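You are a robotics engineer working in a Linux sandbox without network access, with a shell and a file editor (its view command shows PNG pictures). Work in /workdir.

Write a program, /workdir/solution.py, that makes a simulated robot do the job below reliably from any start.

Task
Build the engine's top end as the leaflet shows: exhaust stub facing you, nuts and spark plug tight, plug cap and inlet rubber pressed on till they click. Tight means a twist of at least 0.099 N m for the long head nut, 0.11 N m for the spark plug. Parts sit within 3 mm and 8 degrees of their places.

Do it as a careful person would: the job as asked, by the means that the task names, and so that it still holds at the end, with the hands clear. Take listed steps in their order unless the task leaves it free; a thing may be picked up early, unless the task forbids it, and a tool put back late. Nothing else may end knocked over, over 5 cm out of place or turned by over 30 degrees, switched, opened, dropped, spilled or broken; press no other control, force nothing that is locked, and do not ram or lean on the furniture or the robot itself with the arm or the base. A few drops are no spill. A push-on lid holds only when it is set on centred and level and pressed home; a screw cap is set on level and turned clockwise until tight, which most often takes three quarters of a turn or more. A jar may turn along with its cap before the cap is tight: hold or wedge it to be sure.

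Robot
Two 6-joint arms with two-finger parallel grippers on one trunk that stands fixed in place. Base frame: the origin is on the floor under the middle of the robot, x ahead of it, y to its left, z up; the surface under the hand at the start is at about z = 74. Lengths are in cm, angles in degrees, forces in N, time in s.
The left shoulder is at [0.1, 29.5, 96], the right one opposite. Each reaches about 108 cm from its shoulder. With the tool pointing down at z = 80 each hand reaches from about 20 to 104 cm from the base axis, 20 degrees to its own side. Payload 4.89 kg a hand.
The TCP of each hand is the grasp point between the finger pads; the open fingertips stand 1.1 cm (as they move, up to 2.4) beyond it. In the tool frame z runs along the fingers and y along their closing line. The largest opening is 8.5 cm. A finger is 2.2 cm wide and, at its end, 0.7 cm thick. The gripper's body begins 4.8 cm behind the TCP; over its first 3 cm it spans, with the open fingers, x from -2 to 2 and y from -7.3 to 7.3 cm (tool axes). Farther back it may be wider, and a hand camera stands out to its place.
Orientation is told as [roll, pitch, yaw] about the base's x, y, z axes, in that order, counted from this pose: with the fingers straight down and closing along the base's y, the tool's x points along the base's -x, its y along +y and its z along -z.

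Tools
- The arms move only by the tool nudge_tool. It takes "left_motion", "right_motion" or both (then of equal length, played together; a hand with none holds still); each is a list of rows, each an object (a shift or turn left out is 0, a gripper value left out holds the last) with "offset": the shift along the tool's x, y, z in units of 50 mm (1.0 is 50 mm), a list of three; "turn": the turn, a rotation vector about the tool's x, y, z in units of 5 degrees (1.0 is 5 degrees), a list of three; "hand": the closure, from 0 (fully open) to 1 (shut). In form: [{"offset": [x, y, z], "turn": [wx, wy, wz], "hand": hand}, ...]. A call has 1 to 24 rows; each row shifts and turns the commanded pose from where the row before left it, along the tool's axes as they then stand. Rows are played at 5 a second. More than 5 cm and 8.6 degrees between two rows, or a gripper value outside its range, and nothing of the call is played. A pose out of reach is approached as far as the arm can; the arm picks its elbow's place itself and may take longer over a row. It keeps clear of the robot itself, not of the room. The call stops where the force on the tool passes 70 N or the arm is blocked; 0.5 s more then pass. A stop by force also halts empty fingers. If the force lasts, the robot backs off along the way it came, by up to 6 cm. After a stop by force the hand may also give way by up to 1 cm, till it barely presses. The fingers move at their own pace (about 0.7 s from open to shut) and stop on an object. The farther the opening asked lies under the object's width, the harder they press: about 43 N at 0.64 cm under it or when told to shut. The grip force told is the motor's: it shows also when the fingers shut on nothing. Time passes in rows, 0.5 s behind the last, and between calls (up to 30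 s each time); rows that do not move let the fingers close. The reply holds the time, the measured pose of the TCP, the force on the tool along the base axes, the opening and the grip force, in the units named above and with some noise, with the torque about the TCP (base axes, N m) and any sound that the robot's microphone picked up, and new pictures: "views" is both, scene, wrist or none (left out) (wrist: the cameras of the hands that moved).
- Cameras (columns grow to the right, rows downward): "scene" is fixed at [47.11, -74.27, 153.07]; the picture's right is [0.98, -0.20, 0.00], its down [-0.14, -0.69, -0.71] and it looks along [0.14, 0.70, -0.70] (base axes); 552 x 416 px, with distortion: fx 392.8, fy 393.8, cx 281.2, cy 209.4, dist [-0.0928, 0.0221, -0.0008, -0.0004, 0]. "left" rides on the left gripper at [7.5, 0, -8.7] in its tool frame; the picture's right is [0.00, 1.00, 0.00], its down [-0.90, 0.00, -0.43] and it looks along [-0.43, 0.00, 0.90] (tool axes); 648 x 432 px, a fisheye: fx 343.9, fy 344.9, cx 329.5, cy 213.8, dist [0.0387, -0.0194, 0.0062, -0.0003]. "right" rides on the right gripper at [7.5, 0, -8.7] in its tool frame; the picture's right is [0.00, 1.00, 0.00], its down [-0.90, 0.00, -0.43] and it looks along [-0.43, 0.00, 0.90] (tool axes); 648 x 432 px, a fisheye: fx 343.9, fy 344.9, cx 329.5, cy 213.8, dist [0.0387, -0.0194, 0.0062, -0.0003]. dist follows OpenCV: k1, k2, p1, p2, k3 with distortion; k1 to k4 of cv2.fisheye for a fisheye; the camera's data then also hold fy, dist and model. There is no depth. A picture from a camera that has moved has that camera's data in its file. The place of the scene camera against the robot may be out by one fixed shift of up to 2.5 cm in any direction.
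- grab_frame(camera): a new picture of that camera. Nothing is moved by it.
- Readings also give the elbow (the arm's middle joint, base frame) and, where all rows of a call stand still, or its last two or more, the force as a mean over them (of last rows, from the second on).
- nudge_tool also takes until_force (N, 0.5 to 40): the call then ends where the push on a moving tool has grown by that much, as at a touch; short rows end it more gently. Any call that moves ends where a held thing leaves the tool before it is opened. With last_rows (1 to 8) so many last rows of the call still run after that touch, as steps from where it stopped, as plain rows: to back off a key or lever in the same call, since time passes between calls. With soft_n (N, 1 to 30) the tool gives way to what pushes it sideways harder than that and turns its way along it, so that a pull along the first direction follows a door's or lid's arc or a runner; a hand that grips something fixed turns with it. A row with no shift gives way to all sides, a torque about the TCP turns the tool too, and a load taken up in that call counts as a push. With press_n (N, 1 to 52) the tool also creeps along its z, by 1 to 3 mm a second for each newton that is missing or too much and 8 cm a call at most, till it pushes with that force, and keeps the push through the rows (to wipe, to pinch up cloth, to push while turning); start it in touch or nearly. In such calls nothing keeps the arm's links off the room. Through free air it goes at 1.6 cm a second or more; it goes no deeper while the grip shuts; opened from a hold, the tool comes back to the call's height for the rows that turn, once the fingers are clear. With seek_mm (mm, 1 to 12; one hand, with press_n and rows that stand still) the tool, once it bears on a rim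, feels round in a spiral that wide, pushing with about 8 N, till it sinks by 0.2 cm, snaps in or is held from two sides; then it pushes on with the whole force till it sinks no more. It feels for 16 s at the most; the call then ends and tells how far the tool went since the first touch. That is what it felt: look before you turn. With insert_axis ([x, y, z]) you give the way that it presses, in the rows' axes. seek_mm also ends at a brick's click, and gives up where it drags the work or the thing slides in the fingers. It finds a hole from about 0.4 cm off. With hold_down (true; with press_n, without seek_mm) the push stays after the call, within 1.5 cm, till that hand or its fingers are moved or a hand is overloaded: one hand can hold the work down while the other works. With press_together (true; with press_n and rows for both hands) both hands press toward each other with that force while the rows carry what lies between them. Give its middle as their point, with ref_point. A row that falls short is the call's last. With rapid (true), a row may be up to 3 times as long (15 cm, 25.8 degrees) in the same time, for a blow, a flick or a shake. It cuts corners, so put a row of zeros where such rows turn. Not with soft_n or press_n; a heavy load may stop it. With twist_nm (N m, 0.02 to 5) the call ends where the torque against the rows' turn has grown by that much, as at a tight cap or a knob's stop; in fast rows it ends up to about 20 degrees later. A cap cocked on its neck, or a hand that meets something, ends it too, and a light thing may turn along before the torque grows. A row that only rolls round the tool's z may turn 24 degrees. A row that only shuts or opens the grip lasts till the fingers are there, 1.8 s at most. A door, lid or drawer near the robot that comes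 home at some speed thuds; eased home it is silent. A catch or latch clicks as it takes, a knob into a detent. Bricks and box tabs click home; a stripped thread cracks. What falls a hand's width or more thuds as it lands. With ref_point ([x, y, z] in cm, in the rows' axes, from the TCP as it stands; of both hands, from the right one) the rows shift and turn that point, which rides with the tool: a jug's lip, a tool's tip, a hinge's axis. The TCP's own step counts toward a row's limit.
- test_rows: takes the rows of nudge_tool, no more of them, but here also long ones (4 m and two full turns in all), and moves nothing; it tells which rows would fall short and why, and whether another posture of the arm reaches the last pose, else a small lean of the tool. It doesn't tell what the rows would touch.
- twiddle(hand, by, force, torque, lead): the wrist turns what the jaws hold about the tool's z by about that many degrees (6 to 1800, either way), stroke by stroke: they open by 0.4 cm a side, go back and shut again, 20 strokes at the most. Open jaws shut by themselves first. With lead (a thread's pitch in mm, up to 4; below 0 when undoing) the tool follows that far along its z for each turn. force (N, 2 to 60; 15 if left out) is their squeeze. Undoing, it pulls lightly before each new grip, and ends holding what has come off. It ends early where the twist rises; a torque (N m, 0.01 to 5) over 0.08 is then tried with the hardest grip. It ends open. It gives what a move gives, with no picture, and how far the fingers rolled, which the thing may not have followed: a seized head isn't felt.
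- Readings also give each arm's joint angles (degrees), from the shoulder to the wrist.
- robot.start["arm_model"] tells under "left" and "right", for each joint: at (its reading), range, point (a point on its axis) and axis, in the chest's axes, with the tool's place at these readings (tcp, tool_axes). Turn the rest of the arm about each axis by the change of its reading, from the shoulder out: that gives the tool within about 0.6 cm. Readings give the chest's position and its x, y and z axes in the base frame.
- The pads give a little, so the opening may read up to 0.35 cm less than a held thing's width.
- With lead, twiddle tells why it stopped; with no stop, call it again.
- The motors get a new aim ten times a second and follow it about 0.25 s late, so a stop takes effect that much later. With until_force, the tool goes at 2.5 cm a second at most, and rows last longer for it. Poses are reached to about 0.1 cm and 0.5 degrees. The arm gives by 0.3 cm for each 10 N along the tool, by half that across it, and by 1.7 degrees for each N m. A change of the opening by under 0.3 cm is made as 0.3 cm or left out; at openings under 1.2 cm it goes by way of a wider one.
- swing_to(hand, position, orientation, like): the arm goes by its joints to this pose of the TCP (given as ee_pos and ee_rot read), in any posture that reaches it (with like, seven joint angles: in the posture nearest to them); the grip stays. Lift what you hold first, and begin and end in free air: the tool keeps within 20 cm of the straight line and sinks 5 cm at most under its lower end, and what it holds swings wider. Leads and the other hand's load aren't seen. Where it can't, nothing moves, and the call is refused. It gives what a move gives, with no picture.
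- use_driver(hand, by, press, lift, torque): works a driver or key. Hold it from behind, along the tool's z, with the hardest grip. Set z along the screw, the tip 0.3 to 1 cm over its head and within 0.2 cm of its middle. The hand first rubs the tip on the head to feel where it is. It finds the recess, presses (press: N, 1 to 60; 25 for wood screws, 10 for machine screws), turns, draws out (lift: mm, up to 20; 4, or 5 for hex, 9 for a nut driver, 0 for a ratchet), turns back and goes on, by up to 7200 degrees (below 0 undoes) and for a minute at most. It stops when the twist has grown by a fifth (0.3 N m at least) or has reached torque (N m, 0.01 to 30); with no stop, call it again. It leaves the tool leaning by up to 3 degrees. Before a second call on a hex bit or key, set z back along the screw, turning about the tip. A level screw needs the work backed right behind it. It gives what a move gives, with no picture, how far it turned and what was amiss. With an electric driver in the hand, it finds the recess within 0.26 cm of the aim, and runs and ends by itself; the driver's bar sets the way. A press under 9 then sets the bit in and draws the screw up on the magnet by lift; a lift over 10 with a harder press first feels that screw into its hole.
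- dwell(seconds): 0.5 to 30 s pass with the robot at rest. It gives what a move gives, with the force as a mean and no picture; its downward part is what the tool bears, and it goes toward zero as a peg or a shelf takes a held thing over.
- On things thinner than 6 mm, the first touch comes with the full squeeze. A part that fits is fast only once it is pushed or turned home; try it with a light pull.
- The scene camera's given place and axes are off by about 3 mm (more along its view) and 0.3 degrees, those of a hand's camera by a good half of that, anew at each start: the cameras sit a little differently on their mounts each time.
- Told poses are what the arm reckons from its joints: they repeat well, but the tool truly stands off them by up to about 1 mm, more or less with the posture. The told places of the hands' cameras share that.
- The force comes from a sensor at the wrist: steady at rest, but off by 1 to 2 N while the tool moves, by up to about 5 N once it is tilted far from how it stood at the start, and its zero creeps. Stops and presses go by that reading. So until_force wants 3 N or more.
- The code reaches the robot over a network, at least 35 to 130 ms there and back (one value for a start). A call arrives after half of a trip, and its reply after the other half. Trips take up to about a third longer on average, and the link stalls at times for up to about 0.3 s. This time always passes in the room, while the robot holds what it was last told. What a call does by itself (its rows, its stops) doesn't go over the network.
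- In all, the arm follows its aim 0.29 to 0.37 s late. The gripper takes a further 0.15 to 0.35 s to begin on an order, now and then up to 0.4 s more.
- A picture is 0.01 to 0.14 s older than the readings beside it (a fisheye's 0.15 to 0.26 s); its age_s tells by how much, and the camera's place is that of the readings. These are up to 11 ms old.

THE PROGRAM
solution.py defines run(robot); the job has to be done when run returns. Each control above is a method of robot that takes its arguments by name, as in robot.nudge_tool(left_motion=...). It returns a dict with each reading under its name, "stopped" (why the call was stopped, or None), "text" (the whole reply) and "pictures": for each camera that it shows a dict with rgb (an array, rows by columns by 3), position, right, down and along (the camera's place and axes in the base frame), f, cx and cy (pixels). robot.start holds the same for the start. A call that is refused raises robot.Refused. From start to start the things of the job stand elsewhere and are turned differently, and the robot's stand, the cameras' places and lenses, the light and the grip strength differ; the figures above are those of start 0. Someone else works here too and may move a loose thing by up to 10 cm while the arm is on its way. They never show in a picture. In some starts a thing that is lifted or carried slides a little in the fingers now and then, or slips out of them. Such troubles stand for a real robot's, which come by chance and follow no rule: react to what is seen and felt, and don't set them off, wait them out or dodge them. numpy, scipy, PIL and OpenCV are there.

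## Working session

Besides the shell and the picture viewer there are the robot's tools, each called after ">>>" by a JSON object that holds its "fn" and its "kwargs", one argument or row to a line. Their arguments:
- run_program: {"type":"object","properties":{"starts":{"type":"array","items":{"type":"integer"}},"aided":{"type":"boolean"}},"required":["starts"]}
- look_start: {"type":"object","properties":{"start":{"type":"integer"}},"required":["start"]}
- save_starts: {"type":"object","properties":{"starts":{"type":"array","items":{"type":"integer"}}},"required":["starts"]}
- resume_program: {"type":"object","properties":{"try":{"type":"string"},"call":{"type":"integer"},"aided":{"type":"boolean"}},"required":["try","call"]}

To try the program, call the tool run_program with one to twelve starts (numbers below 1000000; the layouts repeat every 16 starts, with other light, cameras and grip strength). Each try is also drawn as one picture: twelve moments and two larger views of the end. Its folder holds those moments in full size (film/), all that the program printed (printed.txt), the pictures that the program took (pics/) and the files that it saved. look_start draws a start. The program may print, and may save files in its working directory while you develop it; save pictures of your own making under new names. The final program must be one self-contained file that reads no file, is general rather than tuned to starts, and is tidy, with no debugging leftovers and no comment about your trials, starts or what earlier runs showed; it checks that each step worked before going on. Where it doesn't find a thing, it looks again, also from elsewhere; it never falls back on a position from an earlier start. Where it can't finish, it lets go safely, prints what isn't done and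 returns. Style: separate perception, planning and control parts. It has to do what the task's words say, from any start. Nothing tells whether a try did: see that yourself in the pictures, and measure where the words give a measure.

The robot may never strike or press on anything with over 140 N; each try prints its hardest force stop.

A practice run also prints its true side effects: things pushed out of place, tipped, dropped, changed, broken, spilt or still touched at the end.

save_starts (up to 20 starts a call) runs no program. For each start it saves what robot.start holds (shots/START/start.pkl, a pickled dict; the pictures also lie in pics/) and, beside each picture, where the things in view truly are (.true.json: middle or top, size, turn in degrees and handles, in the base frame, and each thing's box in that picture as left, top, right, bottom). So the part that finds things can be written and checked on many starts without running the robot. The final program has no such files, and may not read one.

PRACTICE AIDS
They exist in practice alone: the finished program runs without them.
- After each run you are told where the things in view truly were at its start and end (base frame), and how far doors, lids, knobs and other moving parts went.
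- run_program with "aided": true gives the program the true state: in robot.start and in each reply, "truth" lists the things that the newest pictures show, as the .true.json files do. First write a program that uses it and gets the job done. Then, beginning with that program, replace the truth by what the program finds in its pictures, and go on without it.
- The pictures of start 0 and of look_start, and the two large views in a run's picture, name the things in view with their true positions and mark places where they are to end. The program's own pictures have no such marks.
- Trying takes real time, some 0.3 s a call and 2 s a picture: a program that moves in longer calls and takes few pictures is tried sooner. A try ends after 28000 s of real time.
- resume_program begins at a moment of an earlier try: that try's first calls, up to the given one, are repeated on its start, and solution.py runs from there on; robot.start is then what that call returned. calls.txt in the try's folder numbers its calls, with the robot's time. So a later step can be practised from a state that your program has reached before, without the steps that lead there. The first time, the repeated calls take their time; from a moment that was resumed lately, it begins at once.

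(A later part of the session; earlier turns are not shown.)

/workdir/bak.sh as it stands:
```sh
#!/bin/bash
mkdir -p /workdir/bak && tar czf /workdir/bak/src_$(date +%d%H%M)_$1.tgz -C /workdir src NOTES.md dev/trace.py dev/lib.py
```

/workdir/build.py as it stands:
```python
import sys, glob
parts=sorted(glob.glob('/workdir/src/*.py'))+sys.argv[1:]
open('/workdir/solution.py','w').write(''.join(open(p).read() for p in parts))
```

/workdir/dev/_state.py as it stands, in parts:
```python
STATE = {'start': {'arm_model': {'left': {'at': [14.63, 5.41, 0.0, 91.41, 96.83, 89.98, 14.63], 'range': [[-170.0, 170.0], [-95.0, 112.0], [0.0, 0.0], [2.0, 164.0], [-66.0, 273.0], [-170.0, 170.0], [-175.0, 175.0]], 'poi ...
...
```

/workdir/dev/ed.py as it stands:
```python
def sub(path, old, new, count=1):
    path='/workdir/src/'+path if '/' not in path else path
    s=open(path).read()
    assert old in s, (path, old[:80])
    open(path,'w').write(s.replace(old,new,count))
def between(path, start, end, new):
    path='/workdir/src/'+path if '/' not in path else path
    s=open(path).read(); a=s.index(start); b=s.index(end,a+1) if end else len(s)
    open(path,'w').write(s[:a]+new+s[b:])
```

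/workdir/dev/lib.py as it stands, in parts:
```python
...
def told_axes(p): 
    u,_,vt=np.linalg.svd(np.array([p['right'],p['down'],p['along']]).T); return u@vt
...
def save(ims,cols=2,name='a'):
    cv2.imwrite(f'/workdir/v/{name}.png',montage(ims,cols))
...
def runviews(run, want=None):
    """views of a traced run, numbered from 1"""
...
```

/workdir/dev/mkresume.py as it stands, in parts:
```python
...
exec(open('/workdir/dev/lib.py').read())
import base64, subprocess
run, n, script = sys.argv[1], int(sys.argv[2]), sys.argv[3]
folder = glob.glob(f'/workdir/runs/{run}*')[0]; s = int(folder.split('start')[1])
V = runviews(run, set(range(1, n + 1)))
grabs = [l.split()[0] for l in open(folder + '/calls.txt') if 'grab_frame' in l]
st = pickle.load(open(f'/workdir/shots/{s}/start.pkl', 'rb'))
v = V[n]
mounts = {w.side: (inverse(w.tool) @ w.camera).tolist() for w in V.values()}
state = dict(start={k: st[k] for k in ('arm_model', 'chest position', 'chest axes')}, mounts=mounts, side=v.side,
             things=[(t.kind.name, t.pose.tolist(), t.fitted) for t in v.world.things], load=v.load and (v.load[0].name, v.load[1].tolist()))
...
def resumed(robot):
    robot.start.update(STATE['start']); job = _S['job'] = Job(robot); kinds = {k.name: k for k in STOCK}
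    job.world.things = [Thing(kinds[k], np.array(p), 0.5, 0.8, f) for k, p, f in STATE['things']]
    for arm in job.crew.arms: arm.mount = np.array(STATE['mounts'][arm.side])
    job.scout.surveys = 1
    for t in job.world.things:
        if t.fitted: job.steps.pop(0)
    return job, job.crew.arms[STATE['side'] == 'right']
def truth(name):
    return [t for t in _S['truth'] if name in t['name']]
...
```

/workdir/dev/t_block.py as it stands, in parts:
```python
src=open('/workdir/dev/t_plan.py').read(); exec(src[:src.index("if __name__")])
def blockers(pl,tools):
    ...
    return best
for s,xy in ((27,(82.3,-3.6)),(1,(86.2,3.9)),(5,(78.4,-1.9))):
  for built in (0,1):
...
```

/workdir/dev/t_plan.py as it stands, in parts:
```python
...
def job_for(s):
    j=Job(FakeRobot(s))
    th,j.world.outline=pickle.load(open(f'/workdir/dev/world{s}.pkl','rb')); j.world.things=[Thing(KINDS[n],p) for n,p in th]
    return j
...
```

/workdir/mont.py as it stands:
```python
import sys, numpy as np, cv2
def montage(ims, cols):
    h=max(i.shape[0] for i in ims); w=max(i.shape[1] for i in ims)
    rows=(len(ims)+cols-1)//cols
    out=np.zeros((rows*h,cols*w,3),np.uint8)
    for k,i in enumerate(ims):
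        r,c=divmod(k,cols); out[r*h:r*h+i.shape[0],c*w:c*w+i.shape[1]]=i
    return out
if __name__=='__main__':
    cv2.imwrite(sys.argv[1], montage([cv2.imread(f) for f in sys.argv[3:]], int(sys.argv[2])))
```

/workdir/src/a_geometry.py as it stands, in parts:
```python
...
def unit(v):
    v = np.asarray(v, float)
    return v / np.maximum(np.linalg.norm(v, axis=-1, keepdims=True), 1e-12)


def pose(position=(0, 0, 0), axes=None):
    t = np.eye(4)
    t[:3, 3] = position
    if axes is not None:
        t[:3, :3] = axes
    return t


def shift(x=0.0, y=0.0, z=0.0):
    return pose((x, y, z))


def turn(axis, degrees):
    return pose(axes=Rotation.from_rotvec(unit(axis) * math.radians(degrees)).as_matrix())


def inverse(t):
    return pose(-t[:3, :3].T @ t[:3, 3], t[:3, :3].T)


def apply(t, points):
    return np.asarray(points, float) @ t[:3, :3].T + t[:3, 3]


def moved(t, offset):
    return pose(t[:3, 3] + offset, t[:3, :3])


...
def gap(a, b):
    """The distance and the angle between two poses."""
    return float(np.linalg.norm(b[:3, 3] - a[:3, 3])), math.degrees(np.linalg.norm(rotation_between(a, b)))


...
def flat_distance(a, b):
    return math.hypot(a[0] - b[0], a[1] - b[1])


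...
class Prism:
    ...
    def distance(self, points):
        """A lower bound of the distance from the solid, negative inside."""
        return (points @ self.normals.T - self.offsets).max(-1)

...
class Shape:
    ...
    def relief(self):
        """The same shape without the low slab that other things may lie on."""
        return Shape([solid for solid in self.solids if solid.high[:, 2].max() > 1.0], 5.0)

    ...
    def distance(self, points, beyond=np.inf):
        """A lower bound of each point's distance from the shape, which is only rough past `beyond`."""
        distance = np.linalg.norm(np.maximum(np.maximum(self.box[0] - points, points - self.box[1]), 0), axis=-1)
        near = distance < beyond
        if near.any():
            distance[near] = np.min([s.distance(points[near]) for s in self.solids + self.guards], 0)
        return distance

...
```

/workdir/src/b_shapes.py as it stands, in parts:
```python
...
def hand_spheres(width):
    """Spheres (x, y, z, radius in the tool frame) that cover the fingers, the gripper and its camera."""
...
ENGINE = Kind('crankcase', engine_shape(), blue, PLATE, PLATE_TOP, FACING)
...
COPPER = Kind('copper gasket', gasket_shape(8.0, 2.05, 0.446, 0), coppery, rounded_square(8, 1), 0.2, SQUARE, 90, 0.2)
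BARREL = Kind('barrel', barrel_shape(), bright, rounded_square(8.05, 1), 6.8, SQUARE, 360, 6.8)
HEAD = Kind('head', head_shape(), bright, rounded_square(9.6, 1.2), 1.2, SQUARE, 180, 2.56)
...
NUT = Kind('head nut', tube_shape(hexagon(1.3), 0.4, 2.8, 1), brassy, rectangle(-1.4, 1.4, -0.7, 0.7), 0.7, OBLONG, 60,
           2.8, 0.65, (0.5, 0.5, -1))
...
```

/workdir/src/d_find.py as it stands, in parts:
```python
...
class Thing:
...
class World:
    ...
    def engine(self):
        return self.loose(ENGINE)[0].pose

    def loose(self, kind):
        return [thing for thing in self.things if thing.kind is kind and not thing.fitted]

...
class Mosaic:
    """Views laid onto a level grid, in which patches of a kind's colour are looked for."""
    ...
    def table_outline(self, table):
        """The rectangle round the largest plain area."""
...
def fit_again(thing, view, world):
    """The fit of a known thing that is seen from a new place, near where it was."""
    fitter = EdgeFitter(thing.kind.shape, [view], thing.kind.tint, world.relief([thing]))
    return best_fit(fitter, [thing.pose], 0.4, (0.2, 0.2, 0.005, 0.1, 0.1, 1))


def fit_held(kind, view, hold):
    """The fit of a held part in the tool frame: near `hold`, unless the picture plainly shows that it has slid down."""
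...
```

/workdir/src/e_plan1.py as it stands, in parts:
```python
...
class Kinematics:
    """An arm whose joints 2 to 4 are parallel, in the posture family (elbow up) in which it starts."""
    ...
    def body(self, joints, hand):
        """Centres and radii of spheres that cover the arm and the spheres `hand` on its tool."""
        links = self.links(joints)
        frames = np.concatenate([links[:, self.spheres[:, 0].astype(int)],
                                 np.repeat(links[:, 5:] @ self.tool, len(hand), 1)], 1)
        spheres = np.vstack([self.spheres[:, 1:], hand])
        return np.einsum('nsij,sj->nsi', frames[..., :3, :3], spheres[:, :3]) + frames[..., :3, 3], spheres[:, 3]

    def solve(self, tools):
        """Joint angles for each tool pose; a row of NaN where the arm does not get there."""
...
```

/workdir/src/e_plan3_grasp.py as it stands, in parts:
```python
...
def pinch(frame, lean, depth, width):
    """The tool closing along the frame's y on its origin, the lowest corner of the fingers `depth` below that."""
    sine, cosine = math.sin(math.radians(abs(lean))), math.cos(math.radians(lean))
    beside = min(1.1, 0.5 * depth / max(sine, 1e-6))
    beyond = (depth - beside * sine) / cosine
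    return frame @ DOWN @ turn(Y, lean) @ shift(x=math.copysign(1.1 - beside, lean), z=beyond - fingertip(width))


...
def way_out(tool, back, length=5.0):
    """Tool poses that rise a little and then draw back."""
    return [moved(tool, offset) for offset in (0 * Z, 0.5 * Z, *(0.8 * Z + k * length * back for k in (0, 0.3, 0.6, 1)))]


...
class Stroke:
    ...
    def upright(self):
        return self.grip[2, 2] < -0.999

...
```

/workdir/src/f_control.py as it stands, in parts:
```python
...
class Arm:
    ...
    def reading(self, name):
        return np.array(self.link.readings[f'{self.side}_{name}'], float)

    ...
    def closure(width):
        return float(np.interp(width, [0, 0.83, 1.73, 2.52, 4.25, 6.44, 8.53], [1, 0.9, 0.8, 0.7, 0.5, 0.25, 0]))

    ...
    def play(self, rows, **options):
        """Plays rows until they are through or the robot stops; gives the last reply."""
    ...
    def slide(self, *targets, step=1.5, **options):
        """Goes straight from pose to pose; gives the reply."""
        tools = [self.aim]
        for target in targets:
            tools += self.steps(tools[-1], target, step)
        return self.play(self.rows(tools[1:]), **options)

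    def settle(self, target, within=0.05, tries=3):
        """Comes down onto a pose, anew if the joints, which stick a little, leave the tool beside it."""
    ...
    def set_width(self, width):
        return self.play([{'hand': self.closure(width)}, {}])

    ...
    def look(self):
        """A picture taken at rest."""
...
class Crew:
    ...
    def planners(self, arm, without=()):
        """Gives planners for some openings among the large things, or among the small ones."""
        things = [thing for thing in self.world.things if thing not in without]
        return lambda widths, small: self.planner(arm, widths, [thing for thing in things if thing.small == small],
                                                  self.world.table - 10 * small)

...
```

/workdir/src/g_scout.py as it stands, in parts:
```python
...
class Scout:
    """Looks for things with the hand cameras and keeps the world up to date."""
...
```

```bash
cd /workdir && cut -c1-230 runs/026_start36/log.txt | head -90
```

```text
   1  262.0 plan left cost 0.60 lean 0 open 3.3 direct True
   4  273.6    . l 16  [75.12 41.18 89.49] w 8.53 g 0.1 F [ 0.4 -1.2  0.5] Tz 0.05 
   7  279.8    . l 20  [78.87 44.8  88.74] w 8.53 g 0.0 F [ 0.8 -1.5  0.2] Tz -0.04 
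   9  280.8 detect copper gasket v[1, 2]: [79.41 37.52 75.79] c0.42 s0.76; [62.68 47.45 74.1 ] c0.05 s0.15
   9  280.8 plan left cost 0.47 lean 0 open 3.3 direct True
  10  286.9    . l 24  [79.54 35.1  83.83] w 3.35 g 0.1 F [-0.1 -0.4  0.3] Tz 0.01 
  13  289.3 again v3 s0.98/0.76 d[ 0.09  0.13 -0.  ]
  15  292.8    . l 7 {'until_force': 5} [79.72 34.63 77.94] w 3.35 g 0.0 F [ 0.2 -0.4 -0.1] Tz 0.0 
  16  294.4    . l 2  [79.71 34.63 77.94] w 1.95 g 42.9 F [ 0.  -0.4 -0.2] Tz 0.0 
  20  298.4 held v4 s0.78 n195 d[ 0.01  0.07 -0.  ] a0.2
  23  304.4    . l 2  [70.71 56.56 77.36] w 3.35 g 0.2 F [-0.2 -0.7  0.1] Tz -0.01 
  25  309.3    . l 7  [69.09 56.21 88.53] w 8.53 g 0.0 F [-0.6  0.3  0.2] Tz -0.02 
  28  315.2    . l 19  [70.5  61.79 88.85] w 8.53 g 0.1 F [ 0.2 -0.7 -0.2] Tz 0.0 
  30  316.3 detect copper gasket v[5, 6]: [70.51 59.54 74.13] c0.32 s0.94
  30  316.3 plan left cost 0.10 lean 0 open 3.3 direct True
  31  318.6    . l 6  [67.5  59.38 82.26] w 3.41 g 0.1 F [ 0.2 -0.4  0.2] Tz 0.0 
  33  319.6 again v7 s0.98/0.94 d[ 0.03 -0.07 -0.  ]
  35  323.2    . l 7 {'until_force': 5} [67.53 59.28 76.44] w 3.41 g 0.0 F [0.2 0.1 0.4] Tz 0.02 
  36  325.2    . l 6 {'until_force': 3} [67.53 59.28 76.3 ] w 3.41 g 0.1 F [ 0.2 -0.2  0.8] Tz 0.02 stopped in row 6 (left hand): TOUCH
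  37  326.4    . l 2  [67.5  59.28 76.57] w 0.0 g 32.7 F [-0.3 -0.6  3. ] Tz 0.0 stopped in row 1 (left hand): the force on the tool passed its limit at 70 N (the readings are from after the stop); the commanded pose is now the me
  39  329.2    . l 2  [67.5  59.26 76.48] w 3.41 g 0.6 F [ 0.1 -0.5  1.8] Tz 0.0 
  40  331.1 SETBACK the fingers missed the copper gasket
  41  334.8    . l 9  [69.36 61.46 88.73] w 8.53 g 0.0 F [-0.3 -0.4  0. ] Tz 0.0 
  44  340.7    . l 19  [73.38 57.25 88.56] w 8.53 g 0.0 F [-1.1  0.5 -0.4] Tz -0.03 
  46  341.7 detect copper gasket v[8, 9]: [69.2  59.24 74.12] c0.34 s0.72
  46  341.7 plan left cost 0.09 lean 0 open 3.3 direct True
  47  345.4    . l 13  [72.21 59.45 82.22] w 3.41 g 0.1 F [ 0.5 -0.1  0.6] Tz -0.01 
  49  346.4 again v10 s0.98/0.72 d[ 0.04  0.07 -0.  ]
  51  350.0    . l 7 {'until_force': 5} [72.24 59.47 76.42] w 3.41 g 0.0 F [-0.9 -0.1  0.4] Tz 0.0 
  52  351.9    . l 6 {'until_force': 3} [72.27 59.47 76.32] w 3.41 g 0.1 F [-0.8 -0.1  2.5] Tz 0.01 
  53  354.0    . l 2  [72.26 59.48 76.54] w 0.0 g 33.3 F [-1.6 -0.8  9.6] Tz -0.01 
  55  357.0    . l 2  [72.26 59.48 76.55] w 3.41 g 0.0 F [0.1 0.  0. ] Tz -0.01 
  56  358.8 SETBACK the fingers missed the copper gasket
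  56  358.8 plan left cost 0.77 lean 0 open 3.0 direct True
  58  378.8    . l 18  [ 63.25 -18.4   83.78] w 8.53 g 0.0 F [ 1.  -0.8  0.6] Tz 0.0 
  61  382.9    . l 10  [ 60.66 -22.9   83.29] w 8.53 g 0.1 F [0.6 0.  0.6] Tz 0.06 
  63  384.0 detect washer v[11, 12]: [ 65.93 -22.07  75.79] c0.48 s0.97; [ 79.63 -10.91  74.88] c0.15 s0.51; [ 69.35 -10.87  74.88] c0.18 s0.37
  63  384.0 plan left cost 0.76 lean 0 open 3.0 direct True
  64  398.4    . l 23  [ 65.95 -22.05  83.48] w 3.04 g 0.1 F [-0.2  0.1 -0.1] Tz -0.01 
  66  399.5 again v13 s0.94/0.97 d[ 0.14  0.05 -0.  ]
  68  403.0    . l 7 {'until_force': 5} [ 66.09 -22.04  77.72] w 3.04 g 0.1 F [ 0.2 -0.2  0.1] Tz 0.0 
  69  404.7    . l 2  [ 66.08 -22.04  77.72] w 1.56 g 42.7 F [ 0.4 -0.4  0.4] Tz 0.0 
  73  408.8 held v14 s0.64 n70 d[ 0.02  0.01 -0.  ] a0.1
  76  415.2    . l 2  [ 44.48 -14.4   77.01] w 3.04 g 0.0 F [-0.2 -0.5  0.5] Tz -0.01 heard: thud
  78  420.6    . l 9  [ 42.29 -16.18  82.93] w 8.53 g 0.1 F [ 0.  -0.4  0.6] Tz 0.01 
  81  426.4    . l 19  [ 40.78 -16.11  82.41] w 8.53 g 0.1 F [ 0.2 -0.6  0.3] Tz 0.06 
  83  427.5 detect washer v[15, 16]: [39.98 -2.11 75.8 ] c0.14 s0.40; [ 32.13 -13.12  74.1 ] c0.10 s0.23
  84  431.1    . l 12  [ 50.   -14.4   87.97] w 8.53 g 0.1 F [-0.5 -0.4 -0.4] Tz -0.07 
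  88  439.1    . l 2  [ 37.02 -18.17  86.38] w 8.53 g 0.1 F [0.7 0.4 0.7] Tz 0.04 
  90  440.2 detect washer v[17, 18]: [43.   -0.73 75.8 ] c0.09 s0.46; [31.94 -1.21 74.1 ] c0.07 s0.38; [30.5  -2.17 74.1 ] c0.07 s0.35
  90  440.2 SETBACK the washer is not where it seemed to be
  90  440.2 plan left cost 1.16 lean 0 open 3.6 direct True
  92  448.2    . l 2  [76.19 19.91 89.52] w 8.53 g 0.0 F [ 0.  -0.2  0.2] Tz 0.03 
  95  453.2    . l 15  [81.7  25.48 90.49] w 8.53 g 0.0 F [-0.2 -0.5 -0.4] Tz 0.0 
  97  454.3 detect green gasket v[19, 20]: [80.58 23.62 75.78] c0.61 s0.94
  97  454.3 plan left cost 0.98 lean 0 open 3.6 direct True
  98  457.8    . l 12  [80.77 20.38 83.71] w 3.59 g 0.2 F [0.1 0.  0.1] Tz 0.02 
 100  458.8 again v21 s0.98/0.94 d[-0.1 -0.1 -0. ]
 102  462.4    . l 7 {'until_force': 5} [80.72 20.27 77.89] w 3.59 g 0.1 F [ 0.  -0.3  0.1] Tz 0.0 
 103  464.1    . l 2  [80.72 20.27 77.88] w 2.24 g 42.7 F [ 0.1 -0.6  0.3] Tz 0.0 
 107  468.1 held v22 s0.82 n201 d[-0.01  0.08  0.01] a0.1
 110  477.0    . l 2  [41.34 14.87 77.3 ] w 3.64 g 0.1 F [-0.2 -0.4 -0.1] Tz 0.0 heard: thud
 112  481.9    . l 7  [43.4  18.16 88.83] w 8.53 g 0.0 F [-0.3  0.  -0.6] Tz 0.0 
 115  488.5    . l 23  [40.05 20.09 88.82] w 8.53 g 0.0 F [ 0.4 -0.1  0. ] Tz 0.0 
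 117  489.6 detect green gasket v[23, 24]: 
 118  495.3    . l 23  [38.71 13.96 94.26] w 8.53 g 0.1 F [ 0.3 -0.5  0. ] Tz 0.02 
 121  501.4    . l 20  [27.6  15.28 89.48] w 8.53 g 0.0 F [ 0.8 -0.1  0.9] Tz 0.08 
 123  502.5 detect green gasket v[25, 26]: [33.64 30.02 75.8 ] c0.12 s0.09; [44.89 33.63 74.1 ] c0.04 s0.05
 123  502.5 SETBACK the green gasket is not where it seemed to be
```

View /workdir/runs/026_start36/film.png

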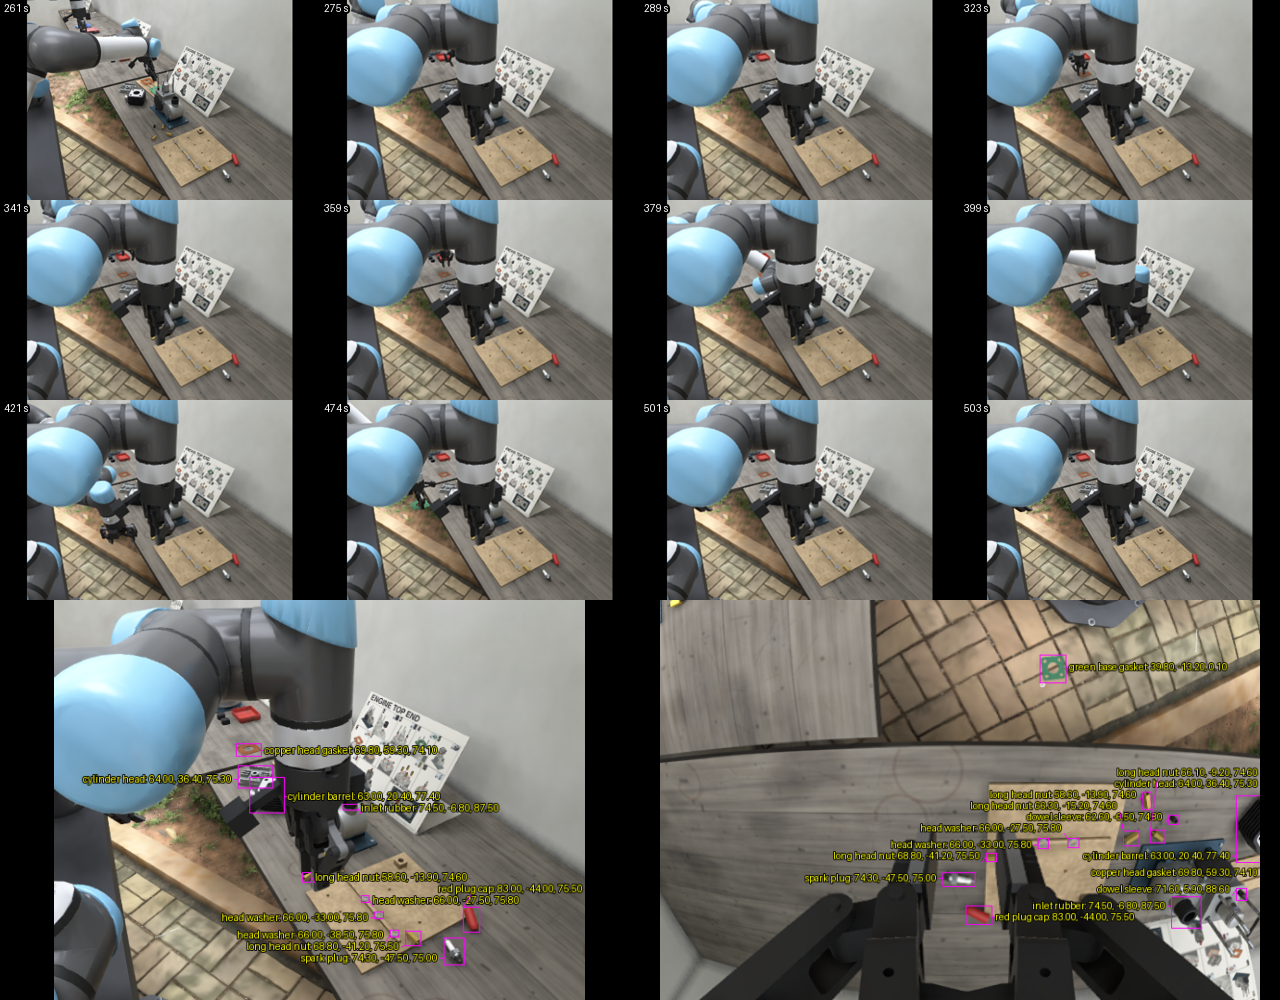

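```bash
cd /workdir && head -3 runs/026_start36/calls.txt; sed -n 115,120p runs/026_start36/calls.txt; tail -2 runs/026_start36/calls.txt; grep -c grab_frame runs/026_start36/calls.txt
python3 - <<'E'
exec(open('/workdir/dev/ed.py').read())
p='/workdir/dev/mkresume.py'
sub(p,"V = runviews(run, set(range(1, n + 1)))","V = runviews(run); total = len(V); V = {k: v for k, v in V.items() if k <= n}")
sub(p,"if 'grab_frame' in l]","if 'grab_frame' in l][-total:]")
sub(p,"state = dict(start","""first = runviews([r for r in sorted(os.listdir('/workdir/runs')) if r.endswith('start%d' % s) and os.path.exists('/workdir/runs/%s/views.pkl' % r)][0], set(range(1, 11)))
middle = v.world.engine[:3, 3]
outline = Mosaic(list(first.values()), *(middle[:2] + Scout.AREA), 74.0).table_outline(74.0); print('outline', outline.round(0).tolist())
state = dict(outline=outline, start""")
sub(p,"import base64,","import os, base64,")
sub(p,"    job.scout.surveys = 1\n","    job.scout.surveys = 1; job.world.outline = np.array(STATE['outline'], np.float32)\n")
E
cat > dev/x11.py <<'E'
def run(robot):
    job, arm = resumed(robot)
    w = job.world; H = job.handler; kind = COPPER
    def true():
        return [t for t in truth('copper')][0]
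    def attempt(tag, lean, roll, lift, squeeze, press, play=0.7):
        arm.set_width(4); arm.look(); t = true()
        part = upright((t['centre'][0], t['centre'][1], 74), t['turn'] if 'turn' in t else -86)
        thing = Thing(kind, part); v = arm.look(); part = fit_again(thing, v, w).pose
        opts = [pinch(part @ turn(Z, yaw) @ shift(0, side * 3.03, 0.1) @ turn(X, roll * side), lean, 0.1, 1.94) for yaw in range(0, 360, 90) for side in (-1, 1)]
        tool = min(opts, key=lambda o: gap(o, arm.tool)[1] + gap(o, arm.tool)[0])
        arm.slide(moved(tool, 3 * Z)); arm.set_width(1.94 + play); arm.settle(moved(tool, 0.6 * Z))
        arm.slide(moved(tool, -0.4 * Z), step=0.05, until_force=3); z = arm.tool[2, 3]
        if lift: arm.slide(moved(arm.aim, lift * Z))
        r = arm.play([{'hand': arm.closure(squeeze)}, {}, {}], **({'press_n': press} if press else {}))
        a = (arm.width, float(arm.reading('grasp_force')), arm.force, arm.tool[2, 3] - z, r['stopped'])
        arm.slide(moved(arm.tool, 2 * Z), step=0.3); arm.look()
        print(tag, 'touch %.2f' % z, a, '->', arm.width, true()['centre'], true().get('tilt'))
        if true()['centre'][2] > 74.5:
            arm.set_width(0); arm.look(); print('   hard', arm.width, true()['centre'], true().get('tilt'), fit_held(kind, arm.look(), inverse(tool) @ part).pose[:3, 3] - (inverse(tool) @ part)[:3, 3])
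            arm.slide(moved(arm.aim, -1.7 * Z), step=0.3)
        arm.set_width(3.4); arm.slide(moved(arm.aim, 5 * Z))
    attempt('gentle', 0, 0, 0.04, 1.8, 0)
    attempt('gentle+press', 0, 0, 0, 1.8, 5)
    attempt('lean', 25, 0, 0.04, 1.8, 0)
    attempt('lean+press', 25, 0, 0, 1.8, 5)
    attempt('hard', 0, 0, 0.04, 1.3, 0)
E
python3 dev/mkresume.py 026_start36 7 dev/x11.py
```

```text
1 1.1 s dwell
2 1.1 s grab_frame
3 2.2 s dwell
115 260.8 s dwell
116 260.8 s grab_frame
117 262.0 s nudge_tool
118 268.3 s nudge_tool
119 269.4 s nudge_tool
120 273.6 s nudge_tool
238 502.5 s dwell
239 502.5 s grab_frame
53
outline [[50.0, -65.0], [108.0, -65.0], [108.0, 47.0], [50.0, 47.0]]
resume 026_start36 call 149
```

>>> {"fn": "resume_program", "kwargs": {
  "try": "026_start36",
  "call": 149,
  "aided": true
}}

```text
start 36: the program crashed; ended at 320 s after 0 calls; force stops 0; side effects: none; picture: runs/027_start36/film.png
truly, at the start (base frame, cm): green base gasket middle [80.5, 23.6, 75.8], turned -86.0 degrees; copper head gasket middle [79.5, 37.6, 75.8], turned -86.0 degrees; cylinder barrel middle [63.0, 20.4, 77.4], turned -127.0 degrees; cylinder head middle [64.0, 36.4, 75.3], turned -131.0 degrees; dowel sleeve middle [62.6, -6.5, 74.8], turned 108.0 degrees; dowel sleeve middle [66.9, 3.9, 74.8], turned 123.0 degrees; head washer middle [66.0, -22.0, 75.8], turned -90.0 degrees; head washer middle [66.0, -27.5, 75.8], turned -90.0 degrees; head washer middle [66.0, -33.0, 75.8], turned -90.0 degrees; head washer middle [66.0, -38.5, 75.8], turned -90.0 degrees; long head nut middle [68.8, -41.2, 75.5], turned 179.0 degrees; long head nut middle [66.1, -9.2, 74.6], turned 149.0 degrees; long head nut middle [66.3, -15.2, 74.6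], turned -147.0 degrees; long head nut middle [58.6, -13.9, 74.6], turned -70.0 degrees; spark plug middle [74.3, -47.5, 75.0], turned 78.0 degrees; red plug cap middle [82.8, -43.9, 75.5], turned -108.0 degrees
truly, at the end (base frame, cm): green base gasket middle [80.5, 23.6, 75.8], turned -86.0 degrees; copper head gasket middle [70.5, 59.5, 74.1], turned -86.0 degrees; cylinder barrel middle [63.0, 20.4, 77.4], turned -127.0 degrees; cylinder head middle [64.0, 36.4, 75.3], turned -131.0 degrees; dowel sleeve middle [62.6, -6.5, 74.8], turned 108.0 degrees; dowel sleeve middle [71.6, 5.9, 88.6], turned 83.0 degrees; head washer middle [66.0, -22.0, 75.8], turned -90.0 degrees; head washer middle [66.0, -27.5, 75.8], turned -90.0 degrees; head washer middle [66.0, -33.0, 75.8], turned -90.0 degrees; head washer middle [66.0, -38.5, 75.8], turned -90.0 degrees; long head nut middle [68.8, -41.2, 75.5], turned 179.0 degrees; long head nut middle [66.1, -9.2, 74.6], turned 149.0 degrees; long head nut middle [66.3, -15.2, 74.6], turned -147.0 degrees; long head nut middle [58.6, -13.9, 74.6], turned -70.0 degrees; spark plug middle [74.3, -47.5, 75.0], turned 78.0 degrees; red plug cap middle [82.8, -43.9, 75.5], turned -108.0 degrees
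Traceback (most recent call last):
  File "solution.py", line 2281, in run
    job, arm = resumed(robot)
               ~~~~~~~^^^^^^^
  File "solution.py", line 2267, in resumed
    for arm in job.crew.arms: arm.mount = np.array(STATE['mounts'][arm.side])
                                                   ~~~~~~~~~~~~~~~^^^^^^^^^^
KeyError: 'right'
```

```bash
cd /workdir && python3 - <<'E'
exec(open('/workdir/dev/ed.py').read())
p='/workdir/dev/mkresume.py'
sub(p,"middle = v.world.engine","mounts = {**{w.side: (inverse(w.tool) @ w.camera).tolist() for w in first.values()}, **mounts}\nmiddle = v.world.engine")
sub(p,"mounts = {w.side: (inverse(w.tool) @ w.camera).tolist() for w in V.values()}","mounts = {w.side: (inverse(w.tool) @ w.camera).tolist() for w in V.values()}")
sub(p,"set(range(1, 11)))","set(range(1, 60)))")
sub(p,"list(first.values()), *","list(first.values())[:10], *")
sub(p,"for w in first.values()}, **mounts}","for w in list(first.values())[10:]}, **mounts}")
E
python3 dev/mkresume.py 026_start36 7 dev/x11.py
```

```text
outline [[50.0, -65.0], [108.0, -65.0], [108.0, 47.0], [50.0, 47.0]]
resume 026_start36 call 149
```

>>> {"fn": "resume_program", "kwargs": {
  "try": "026_start36",
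  "call": 149,
  "aided": true
}}

```text
start 36: the program ran to its end; ended at 436 s after 92 calls; force stops 0; side effects: none; picture: runs/028_start36/film.png
truly, at the start (base frame, cm): green base gasket middle [80.5, 23.6, 75.8], turned -86.0 degrees; copper head gasket middle [79.5, 37.6, 75.8], turned -86.0 degrees; cylinder barrel middle [63.0, 20.4, 77.4], turned -127.0 degrees; cylinder head middle [64.0, 36.4, 75.3], turned -131.0 degrees; dowel sleeve middle [62.6, -6.5, 74.8], turned 108.0 degrees; dowel sleeve middle [66.9, 3.9, 74.8], turned 123.0 degrees; head washer middle [66.0, -22.0, 75.8], turned -90.0 degrees; head washer middle [66.0, -27.5, 75.8], turned -90.0 degrees; head washer middle [66.0, -33.0, 75.8], turned -90.0 degrees; head washer middle [66.0, -38.5, 75.8], turned -90.0 degrees; long head nut middle [68.8, -41.2, 75.5], turned 179.0 degrees; long head nut middle [66.1, -9.2, 74.6], turned 149.0 degrees; long head nut middle [66.3, -15.2, 74.6], turned -147.0 degrees; long head nut middle [58.6, -13.9, 74.6], turned -70.0 degrees; spark plug middle [74.3, -47.5, 75.0], turned 78.0 degrees; red plug cap middle [82.8, -43.9, 75.5], turned -108.0 degrees
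truly, at the end (base frame, cm): green base gasket middle [80.5, 23.6, 75.8], turned -86.0 degrees; copper head gasket middle [71.1, 59.6, 74.1], turned -87.0 degrees; cylinder barrel middle [63.0, 20.4, 77.4], turned -127.0 degrees; cylinder head middle [64.0, 36.4, 75.3], turned -131.0 degrees; dowel sleeve middle [62.6, -6.5, 74.8], turned 108.0 degrees; dowel sleeve middle [71.6, 5.9, 88.6], turned 83.0 degrees; head washer middle [66.0, -22.0, 75.8], turned -90.0 degrees; head washer middle [66.0, -27.5, 75.8], turned -90.0 degrees; head washer middle [66.0, -33.0, 75.8], turned -90.0 degrees; head washer middle [66.0, -38.5, 75.8], turned -90.0 degrees; long head nut middle [68.8, -41.2, 75.5], turned 179.0 degrees; long head nut middle [66.1, -9.2, 74.6], turned 149.0 degrees; long head nut middle [66.3, -15.2, 74.6], turned -147.0 degrees; long head nut middle [58.6, -13.9, 74.6], turned -70.0 degrees; spark plug middle [74.3, -47.5, 75.0], turned 78.0 degrees; red plug cap middle [82.8, -43.9, 75.5], turned -108.0 degrees
gentle touch 76.37 (1.79, 0.1, array([-0.4, -0.5,  2.9]), np.float64(0.18999999999999773), None) -> 1.79 [70.6, 59.5, 74.1] 0
gentle+press touch 76.36 (1.79, 0.1, array([-0.6, -0.8,  5.3]), np.float64(0.1700000000000017), None) -> 1.79 [70.7, 59.5, 74.1] 0
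lean touch 76.61 (1.95, 21.0, array([-0.2,  1.2,  0.5]), np.float64(0.04000000000000625), None) -> 1.95 [70.8, 59.5, 76.1] 0
   hard 1.95 [70.8, 59.5, 76.1] 0 [ 0.    0.06 -0.  ]
lean+press touch 76.62 (1.95, 19.7, array([-1.8,  1.2,  4.3]), np.float64(0.04999999999999716), None) -> 1.95 [70.9, 59.6, 75.9] 0
   hard 1.92 [70.9, 59.6, 75.8] 0 [ 0.    0.06 -0.  ]
hard touch 76.37 (1.33, 0.8, array([-2.1, -0.9,  4.7]), np.float64(0.20999999999999375), None) -> 1.33 [71.1, 59.6, 74.1] 0
```

```bash
cd /workdir
./bak.sh dowel; ls dev/*.pkl; OMP_NUM_THREADS=1 python3 dev/t_block.py; python3 - <<'E'
import os; os.environ['OMP_NUM_THREADS']='1'
src=open('/workdir/dev/t_plan.py').read(); exec(src[:src.index("if __name__")])
import glob
for f in sorted(glob.glob('/workdir/dev/world*.pkl'),key=lambda f:int(f[18:-4])%16):
    s=int(f[18:-4]); j=job_for(s); w=j.world; E=inverse(w.engine); out=[]
    for t in w.things:
        if t.kind.radius:
            m=apply(E,t.middle); d=ENGINE.shape.relief.distance(m[None])[0]
            if d<5: out.append('%s %s ax%s d%.1f'%(t.kind.name,m.round(1),(E[:3,:3]@t.pose[:3,2]).round(1),d))
    print(s,s%16,w.engine[:2,3].round(0),'; '.join(out))
E
```

```text
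dev/engines.pkl
dev/surveys.pkl
dev/world1.pkl
dev/world10.pkl
dev/world12.pkl
dev/world14.pkl
dev/world16.pkl
dev/world18.pkl
dev/world20.pkl
dev/world23.pkl
dev/world25.pkl
dev/world27.pkl
dev/world3.pkl
dev/world5.pkl
dev/world6.pkl
dev/world8.pkl
27 0
    0.12 right 3.0 [-0.15, -0.99, 0.0] [-0.21, 0.03, -0.98] table s34
    -0.16 right 3.0 [-0.51, -0.86, 0.0] [-0.18, 0.11, -0.98] crankcase w0 [-0.7  2.3  1.9  0.4]
    -0.19 right 3.0 [-0.8, -0.6, 0.0] [-0.24, 0.33, -0.91] crankcase w0 [0.7 2.3 1.9 0.4]
    -0.29 left 2.5 [0.86, -0.51, 0.0] [-0.38, -0.64, -0.67] crankcase w0 [ 0.7 -2.   2.   0.4]
    -0.29 left 2.5 [-0.86, 0.51, 0.0] [-0.38, -0.64, -0.67] crankcase w0 [-0.7  2.   2.   0.4]
27 1
    -0.16 right 3.0 [-0.51, -0.86, 0.0] [-0.18, 0.11, -0.98] crankcase w0 [-0.7  2.3  1.9  0.4]
    -0.19 right 3.0 [-0.8, -0.6, 0.0] [-0.24, 0.33, -0.91] crankcase w0 [0.7 2.3 1.9 0.4]
    -0.29 left 2.5 [0.86, -0.51, 0.0] [-0.38, -0.64, -0.67] crankcase w0 [ 0.7 -2.   2.   0.4]
    -0.29 left 2.5 [-0.86, 0.51, 0.0] [-0.38, -0.64, -0.67] crankcase w0 [-0.7  2.   2.   0.4]
    -0.29 right 3.0 [-0.8, -0.6, 0.0] [-0.35, 0.47, -0.81] crankcase w0 [0.7 2.3 1.9 0.4]
1 0
    -1.55 left 3.0 [-0.87, 0.5, 0.0] [-0.29, -0.51, -0.81] crankcase w4 [ 0.   3.3 -1.7  1.3]
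    -1.55 left 3.0 [0.87, -0.5, 0.0] [-0.29, -0.51, -0.81] crankcase w4 [ 0.  -3.3 -1.7  1.3]
    -1.6 left 3.0 [-0.99, 0.13, 0.0] [-0.11, -0.86, -0.5] crankcase w2 [ 0.   3.3 -1.7  1.3]
    -1.62 left 3.0 [0.61, -0.79, 0.0] [-0.16, -0.13, -0.98] crankcase w0 arm12
    -1.91 left 3.0 [-0.87, 0.5, 0.0] [-0.2, -0.35, -0.91] crankcase w3 [ 0.   4.3 -2.9  1.3]
1 1
    -1.55 left 3.0 [-0.87, 0.5, 0.0] [-0.29, -0.51, -0.81] crankcase w4 [ 0.   3.3 -1.7  1.3]
    -1.55 left 3.0 [0.87, -0.5, 0.0] [-0.29, -0.51, -0.81] crankcase w4 [ 0.  -3.3 -1.7  1.3]
    -1.6 left 3.0 [-0.99, 0.13, 0.0] [-0.11, -0.86, -0.5] crankcase w2 [ 0.   3.3 -1.7  1.3]
    -1.83 left 3.0 [0.61, -0.79, 0.0] [-0.16, -0.13, -0.98] head w0 arm12
    -1.91 left 3.0 [-0.87, 0.5, 0.0] [-0.2, -0.35, -0.91] crankcase w3 [ 0.   4.3 -2.9  1.3]
5 0
    -0.3 left 3.0 [-0.18, 0.98, 0.0] [0.4, 0.08, -0.91] crankcase w0 [ 0.7 -2.3  1.9  0.4]
    -0.3 right 3.0 [-0.18, 0.98, 0.0] [0.4, 0.08, -0.91] crankcase w0 [ 0.7 -2.3  1.9  0.4]
    -0.35 left 3.0 [0.21, 0.98, 0.0] [0.4, -0.08, -0.91] crankcase w0 [0.7 2.3 1.9 0.4]
    -0.35 right 3.0 [0.21, 0.98, 0.0] [0.4, -0.08, -0.91] crankcase w0 [0.7 2.3 1.9 0.4]
    -0.39 left 3.0 [0.18, -0.98, 0.0] [0.58, 0.11, -0.81] crankcase w0 [-0.7  2.3  1.9  0.4]
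5 1
    -0.3 left 3.0 [-0.18, 0.98, 0.0] [0.4, 0.08, -0.91] crankcase w0 [ 0.7 -2.3  1.9  0.4]
    -0.3 right 3.0 [-0.18, 0.98, 0.0] [0.4, 0.08, -0.91] crankcase w0 [ 0.7 -2.3  1.9  0.4]
    -0.35 left 3.0 [0.21, 0.98, 0.0] [0.4, -0.08, -0.91] crankcase w0 [0.7 2.3 1.9 0.4]
    -0.35 right 3.0 [0.21, 0.98, 0.0] [0.4, -0.08, -0.91] crankcase w0 [0.7 2.3 1.9 0.4]
    -0.39 left 3.0 [-0.18, 0.98, 0.0] [0.58, 0.11, -0.81] crankcase w0 [ 0.7 -2.3  1.9  0.4]
16 0 [69.  3.] head nut [ 9.3 -8.7  0.6] ax[-0.1  1.  -0. ] d4.7; spark plug [-8.7 -0.5  1. ] ax[ 0.2  1.  -0. ] d3.7
1 1 [79.  3.] head nut [6.7 0.9 0.7] ax[ 1.  -0.1 -0. ] d2.1
18 2 [74.  3.] dowel [-7.4 -9.7  0.6] ax[ 1. -0. -0.] d2.8
3 3 [75.  3.] 
20 4 [75.  3.] head nut [ -8.6 -12.1   0.6] ax[ 0.5  0.9 -0. ] d3.9; dowel [-7.5  1.   0.5] ax[0.9 0.  0.4] d2.5
5 5 [84.  3.] head nut [-6.  -4.9  1.4] ax[ 0.2  1.  -0. ] d2.0
6 6 [69.  3.] 
23 7 [75.  3.] dowel [-5.9 -9.1  1.2] ax[-0.9  0.1 -0.4] d1.2
8 8 [74.  3.] 
25 9 [74.  3.] head nut [ -5.4 -13.4   1.4] ax[0.9 0.4 0. ] d2.5; spark plug [  8.5 -10.3   1. ] ax[-0.3  0.9 -0. ] d3.8
10 10 [74.  3.] head nut [ -9.6 -15.2   0.6] ax[ 1.   0.2 -0. ] d5.0
27 11 [74.  3.] head nut [-7.5 -9.4  0.6] ax[ 0.3  1.  -0. ] d2.8; head nut [ 7.8 -6.4  0.7] ax[0.1 1.  0. ] d3.2
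12 12 [74.  3.] 
14 14 [64. -7.] head nut [ -0.7 -16.    0.6] ax[-1.   0.2  0. ] d4.9
```

```bash
cd /workdir && cat > dev/t_block2.py <<'E'
src=open('/workdir/dev/t_block.py').read(); exec(src[:src.index("for s,xy in")])
j=job_for(1); w=j.world
print(w.engine[:3,3],[ (t.kind.name,t.pose[:3,3].round(1)) for t in w.things if flat_distance(t.middle,(86,4))<22])
w.things+=[Thing(BARREL,w.engine@shift(z=14),fitted=True),Thing(HEAD,w.engine@shift(z=21),fitted=True)]
t=min(w.loose(NUT),key=lambda t:flat_distance(t.middle,(86.2,3.9))); print(t.middle,t.pose[:3,2])
for arm in j.crew.arms:
    pl=j.crew.planners(arm,[t])((1.4,2.2),False)
    for yaw in (0,180):
      for lean in (0,8,16,24,32,40):
        tool=pinch(upright(t.middle+(0.8,0,0),yaw),lean*(1 if yaw else -1),0.5,1.4)
        print(arm.side,yaw,lean,tool[:3,2].round(2),tool[:3,0].round(1),blockers(pl,way_out(tool,-tool[:3,2])),arm.kinematics.solve(tool)[0].round(0))
print(arm.kinematics.spheres.round(1), arm.kinematics.low, arm.kinematics.high)
E
OMP_NUM_THREADS=1 python3 dev/t_block2.py; grep -h "nut" shots/1/pics/*.true.json | head -0; python3 - <<'E'
import json,glob
for s in (1,17,33,49,5,21,11,27):
    T={}
    for f in glob.glob(f'/workdir/shots/{s}/pics/*.true.json'):
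        for t in json.load(open(f))['things']:
            if 'nut' in t['name']: T[tuple(t['centre'])]=t.get('tilt')
    print(s,T)
E
```

```text
[79.467  2.95  74.   ] [('crankcase', array([79.5,  2.9, 74. ])), ('leaflet', array([101.1,  -8.7,  74. ])), ('green gasket', array([87.1, 20.4, 75.7])), ('plug cap', array([ 84.3, -13.9,  75. ])), ('head nut', array([84.8,  4. , 74.7]))]
[86.176  3.863 74.655] [ 0.992 -0.127 -0.   ]
left 0 0 [ 0.  0. -1.] [-1.  0.  0.] (np.float64(-4.957728529059583), 'barrel w5 [ 7.9  0.  -9.7  2.4]') [ 17.  71.  31. 103.  90.  17.]
left 0 8 [ 0.14  0.   -0.99] [-1.   0.  -0.1] (np.float64(-5.0580963860429105), 'head w0 arm15') [ 17.  66.  46. 119.  92.  17.]
left 0 16 [ 0.28  0.   -0.96] [-1.   0.  -0.3] (np.float64(-6.339496229470188), 'barrel w2 [  0.    0.  -15.    4.5]') [ 18.  63.  55. 133.  95.  17.]
left 0 24 [ 0.41  0.   -0.91] [-0.9  0.  -0.4] (np.float64(-7.635561720165032), 'barrel w2 [  0.    0.  -15.    4.5]') [ 19.  61.  62. 146.  98.  17.]
left 0 32 [ 0.53  0.   -0.85] [-0.8  0.  -0.5] (np.float64(-7.463787853834648), 'barrel w3 [  0.    0.  -15.    4.5]') [ 20.  61.  68. 159. 100.  17.]
left 0 40 [ 0.64  0.   -0.77] [-0.8  0.  -0.6] (np.float64(-5.9860949309319444), 'crankcase w0 [  0.    0.  -11.2   4.1]') [ 20.  62.  71. 172. 103.  16.]
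left 180 0 [ 0.  0. -1.] [ 1. -0.  0.] (np.float64(-2.8725840285893014), 'crankcase w0 arm12') [  17.   71.   31.  103.   90. -163.]
left 180 8 [ 0.14 -0.   -0.99] [ 1.  -0.   0.1] (np.float64(-5.049542870207281), 'head w0 arm15') [  17.   66.   46.  119.   92. -163.]
left 180 16 [ 0.28 -0.   -0.96] [ 1.  -0.   0.3] (np.float64(-6.33949763472589), 'barrel w2 [  0.    0.  -15.    4.5]') [  18.   63.   55.  133.   95. -163.]
left 180 24 [ 0.41 -0.   -0.91] [ 0.9 -0.   0.4] (np.float64(-7.63555996284268), 'barrel w2 [  0.    0.  -15.    4.5]') [  19.   61.   62.  146.   98. -163.]
left 180 32 [ 0.53 -0.   -0.85] [ 0.8 -0.   0.5] (np.float64(-7.46378644058706), 'barrel w3 [  0.    0.  -15.    4.5]') [  20.   61.   68.  159.  100. -163.]
left 180 40 [ 0.64 -0.   -0.77] [ 0.8 -0.   0.6] (np.float64(-5.9860967741050395), 'crankcase w0 [  0.    0.  -11.2   4.1]') [  20.   62.   71.  172.  103. -164.]
right 0 0 [ 0.  0. -1.] [-1.  0.  0.] (-9, 'reach') [nan nan nan nan nan nan]
right 0 8 [ 0.14  0.   -0.99] [-1.   0.  -0.1] (np.float64(-5.060220228552486), 'head w0 arm15') [ 22.  74.  29. 110.  93.  22.]
right 0 16 [ 0.28  0.   -0.96] [-1.   0.  -0.3] (np.float64(-6.341517480357811), 'barrel w0 [  0.    0.  -15.    4.5]') [ 23.  69.  42. 126.  96.  22.]
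right 0 24 [ 0.41  0.   -0.91] [-0.9  0.  -0.4] (np.float64(-7.633716138451208), 'barrel w2 [  0.    0.  -15.    4.5]') [ 24.  67.  50. 139.  99.  22.]
right 0 32 [ 0.53  0.   -0.85] [-0.8  0.  -0.5] (np.float64(-7.461818851916266), 'barrel w3 [  0.    0.  -15.    4.5]') [ 25.  66.  57. 152. 103.  21.]
right 0 40 [ 0.64  0.   -0.77] [-0.8  0.  -0.6] (np.float64(-5.987513778277094), 'crankcase w0 [  0.    0.  -11.2   4.1]') [ 26.  66.  61. 164. 106.  20.]
right 180 0 [ 0.  0. -1.] [ 1. -0.  0.] (-9, 'reach') [nan nan nan nan nan nan]
right 180 8 [ 0.14 -0.   -0.99] [ 1.  -0.   0.1] (np.float64(-5.051666609369894), 'head w0 arm15') [  22.   74.   29.  110.   93. -158.]
right 180 16 [ 0.28 -0.   -0.96] [ 1.  -0.   0.3] (np.float64(-6.34151873906811), 'barrel w0 [  0.    0.  -15.    4.5]') [  23.   69.   42.  126.   96. -158.]
right 180 24 [ 0.41 -0.   -0.91] [ 0.9 -0.   0.4] (np.float64(-7.63371473381618), 'barrel w2 [  0.    0.  -15.    4.5]') [  24.   67.   50.  139.   99. -158.]
right 180 32 [ 0.53 -0.   -0.85] [ 0.8 -0.   0.5] (np.float64(-7.461817900559754), 'barrel w3 [  0.    0.  -15.    4.5]') [  25.   66.   57.  152.  103. -159.]
right 180 40 [ 0.64 -0.   -0.77] [ 0.8 -0.   0.6] (np.float64(-5.987514710125328), 'crankcase w0 [  0.    0.  -11.2   4.1]') [  26.   66.   61.  164.  106. -160.]
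[[  1.    2.8 -28.  117.1   7. ]
 [  1.    1.4 -27.8 127.6   7. ]
 [  1.    0.1 -27.7 138.2   7. ]
 [  2.    0.6 -41.5 138.2   5.5]
 [  2.    6.2 -41.3 138.7   5.5]
 [  2.   11.8 -41.1 139.1   5.5]
 [  2.   17.3 -40.9 139.6   5.5]
 [  2.   22.9 -40.6 140.1   5.5]
 [  2.   28.5 -40.4 140.5   5.5]
 [  2.   34.1 -40.2 141.    5.5]
 [  2.   39.6 -40.  141.5   5.5]
 [  3.   39.4 -33.7 141.5   5.5]
 [  3.   39.2 -27.3 141.5   6. ]
 [  4.   44.2 -27.1 141.5   5. ]
 [  4.   49.1 -26.9 141.5   6. ]
 [  4.   49.1 -26.9 136.5   4.8]] [-170.  -95.    2.  -66. -170. -175.] [170. 112. 164. 273. 170. 175.]
1 {(62.9, -47.8, 74.6): 90, (80.8, -17.7, 75.5): 90, (85.3, -44.4, 74.6): 90}
17 {(62.9, -47.8, 74.6): 90, (80.8, -17.7, 75.5): 90, (85.3, -44.4, 74.6): 90}
33 {(62.9, -47.8, 74.6): 90, (80.8, -17.7, 75.5): 90, (85.3, -44.4, 74.6): 90}
49 {(62.9, -47.8, 74.6): 90, (80.8, -17.7, 75.5): 90, (85.3, -44.4, 74.6): 90}
5 {(78.5, -2.0, 75.4): 90, (71.5, -34.3, 75.5): 90, (73.0, -4.0, 74.6): 90, (95.6, -18.7, 74.6): 90}
21 {(78.5, -2.0, 75.4): 90, (71.5, -34.3, 75.5): 90, (73.0, -4.0, 74.6): 90, (95.6, -18.7, 74.6): 90}
11 {(90.0, -23.4, 74.6): 90, (83.5, -20.2, 74.6): 90, (67.0, -6.4, 74.6): 90}
27 {(90.0, -23.4, 74.6): 90, (83.5, -20.2, 74.6): 90, (67.0, -6.4, 74.6): 90}
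```

```bash
cd /workdir && cat > dev/t_arm.py <<'E'
exec(open('/workdir/dev/lib.py').read())
ims=[]
for s in map(int,sys.argv[1:]):
    st=pickle.load(open(f'/workdir/shots/{s}/start.pkl','rb')); p=st['pictures']['scene']
    R=told_axes(p); K=np.array([[p['f'],0,p['cx']],[0,p['fy'],p['cy']],[0,0,1]]); im=cv2.resize(np.asarray(p['rgb'],np.uint8)[...,::-1],None,fx=1.15,fy=1.15)
    chest=pose(st['chest position'],np.array(st['chest axes']).T)
    for side in ('left','right'):
        k=Kinematics(st['arm_model'][side],chest); c,r=k.body(k.rest,hand_spheres(8.53)[-4:])
        for q,rad in zip(c[0],r):
            l=(q-p['position'])@R; a=unit(np.cross(l,X)); b=unit(np.cross(l,a)); t=np.linspace(0,6.283,40)[:,None]
            if l[2]<10: continue
            pts=l+rad*(np.cos(t)*a+np.sin(t)*b)
            uv=cv2.projectPoints(pts,np.zeros(3),np.zeros(3),K,np.array(p['dist'],float))[0][:,0]*1.15
            cv2.polylines(im,[np.round(uv).astype(np.int32)],True,(0,0,255),1)
    ims.append(im)
save(ims,2)
E
python3 dev/t_arm.py 0 1 2 3
```

```text
(no output)
```

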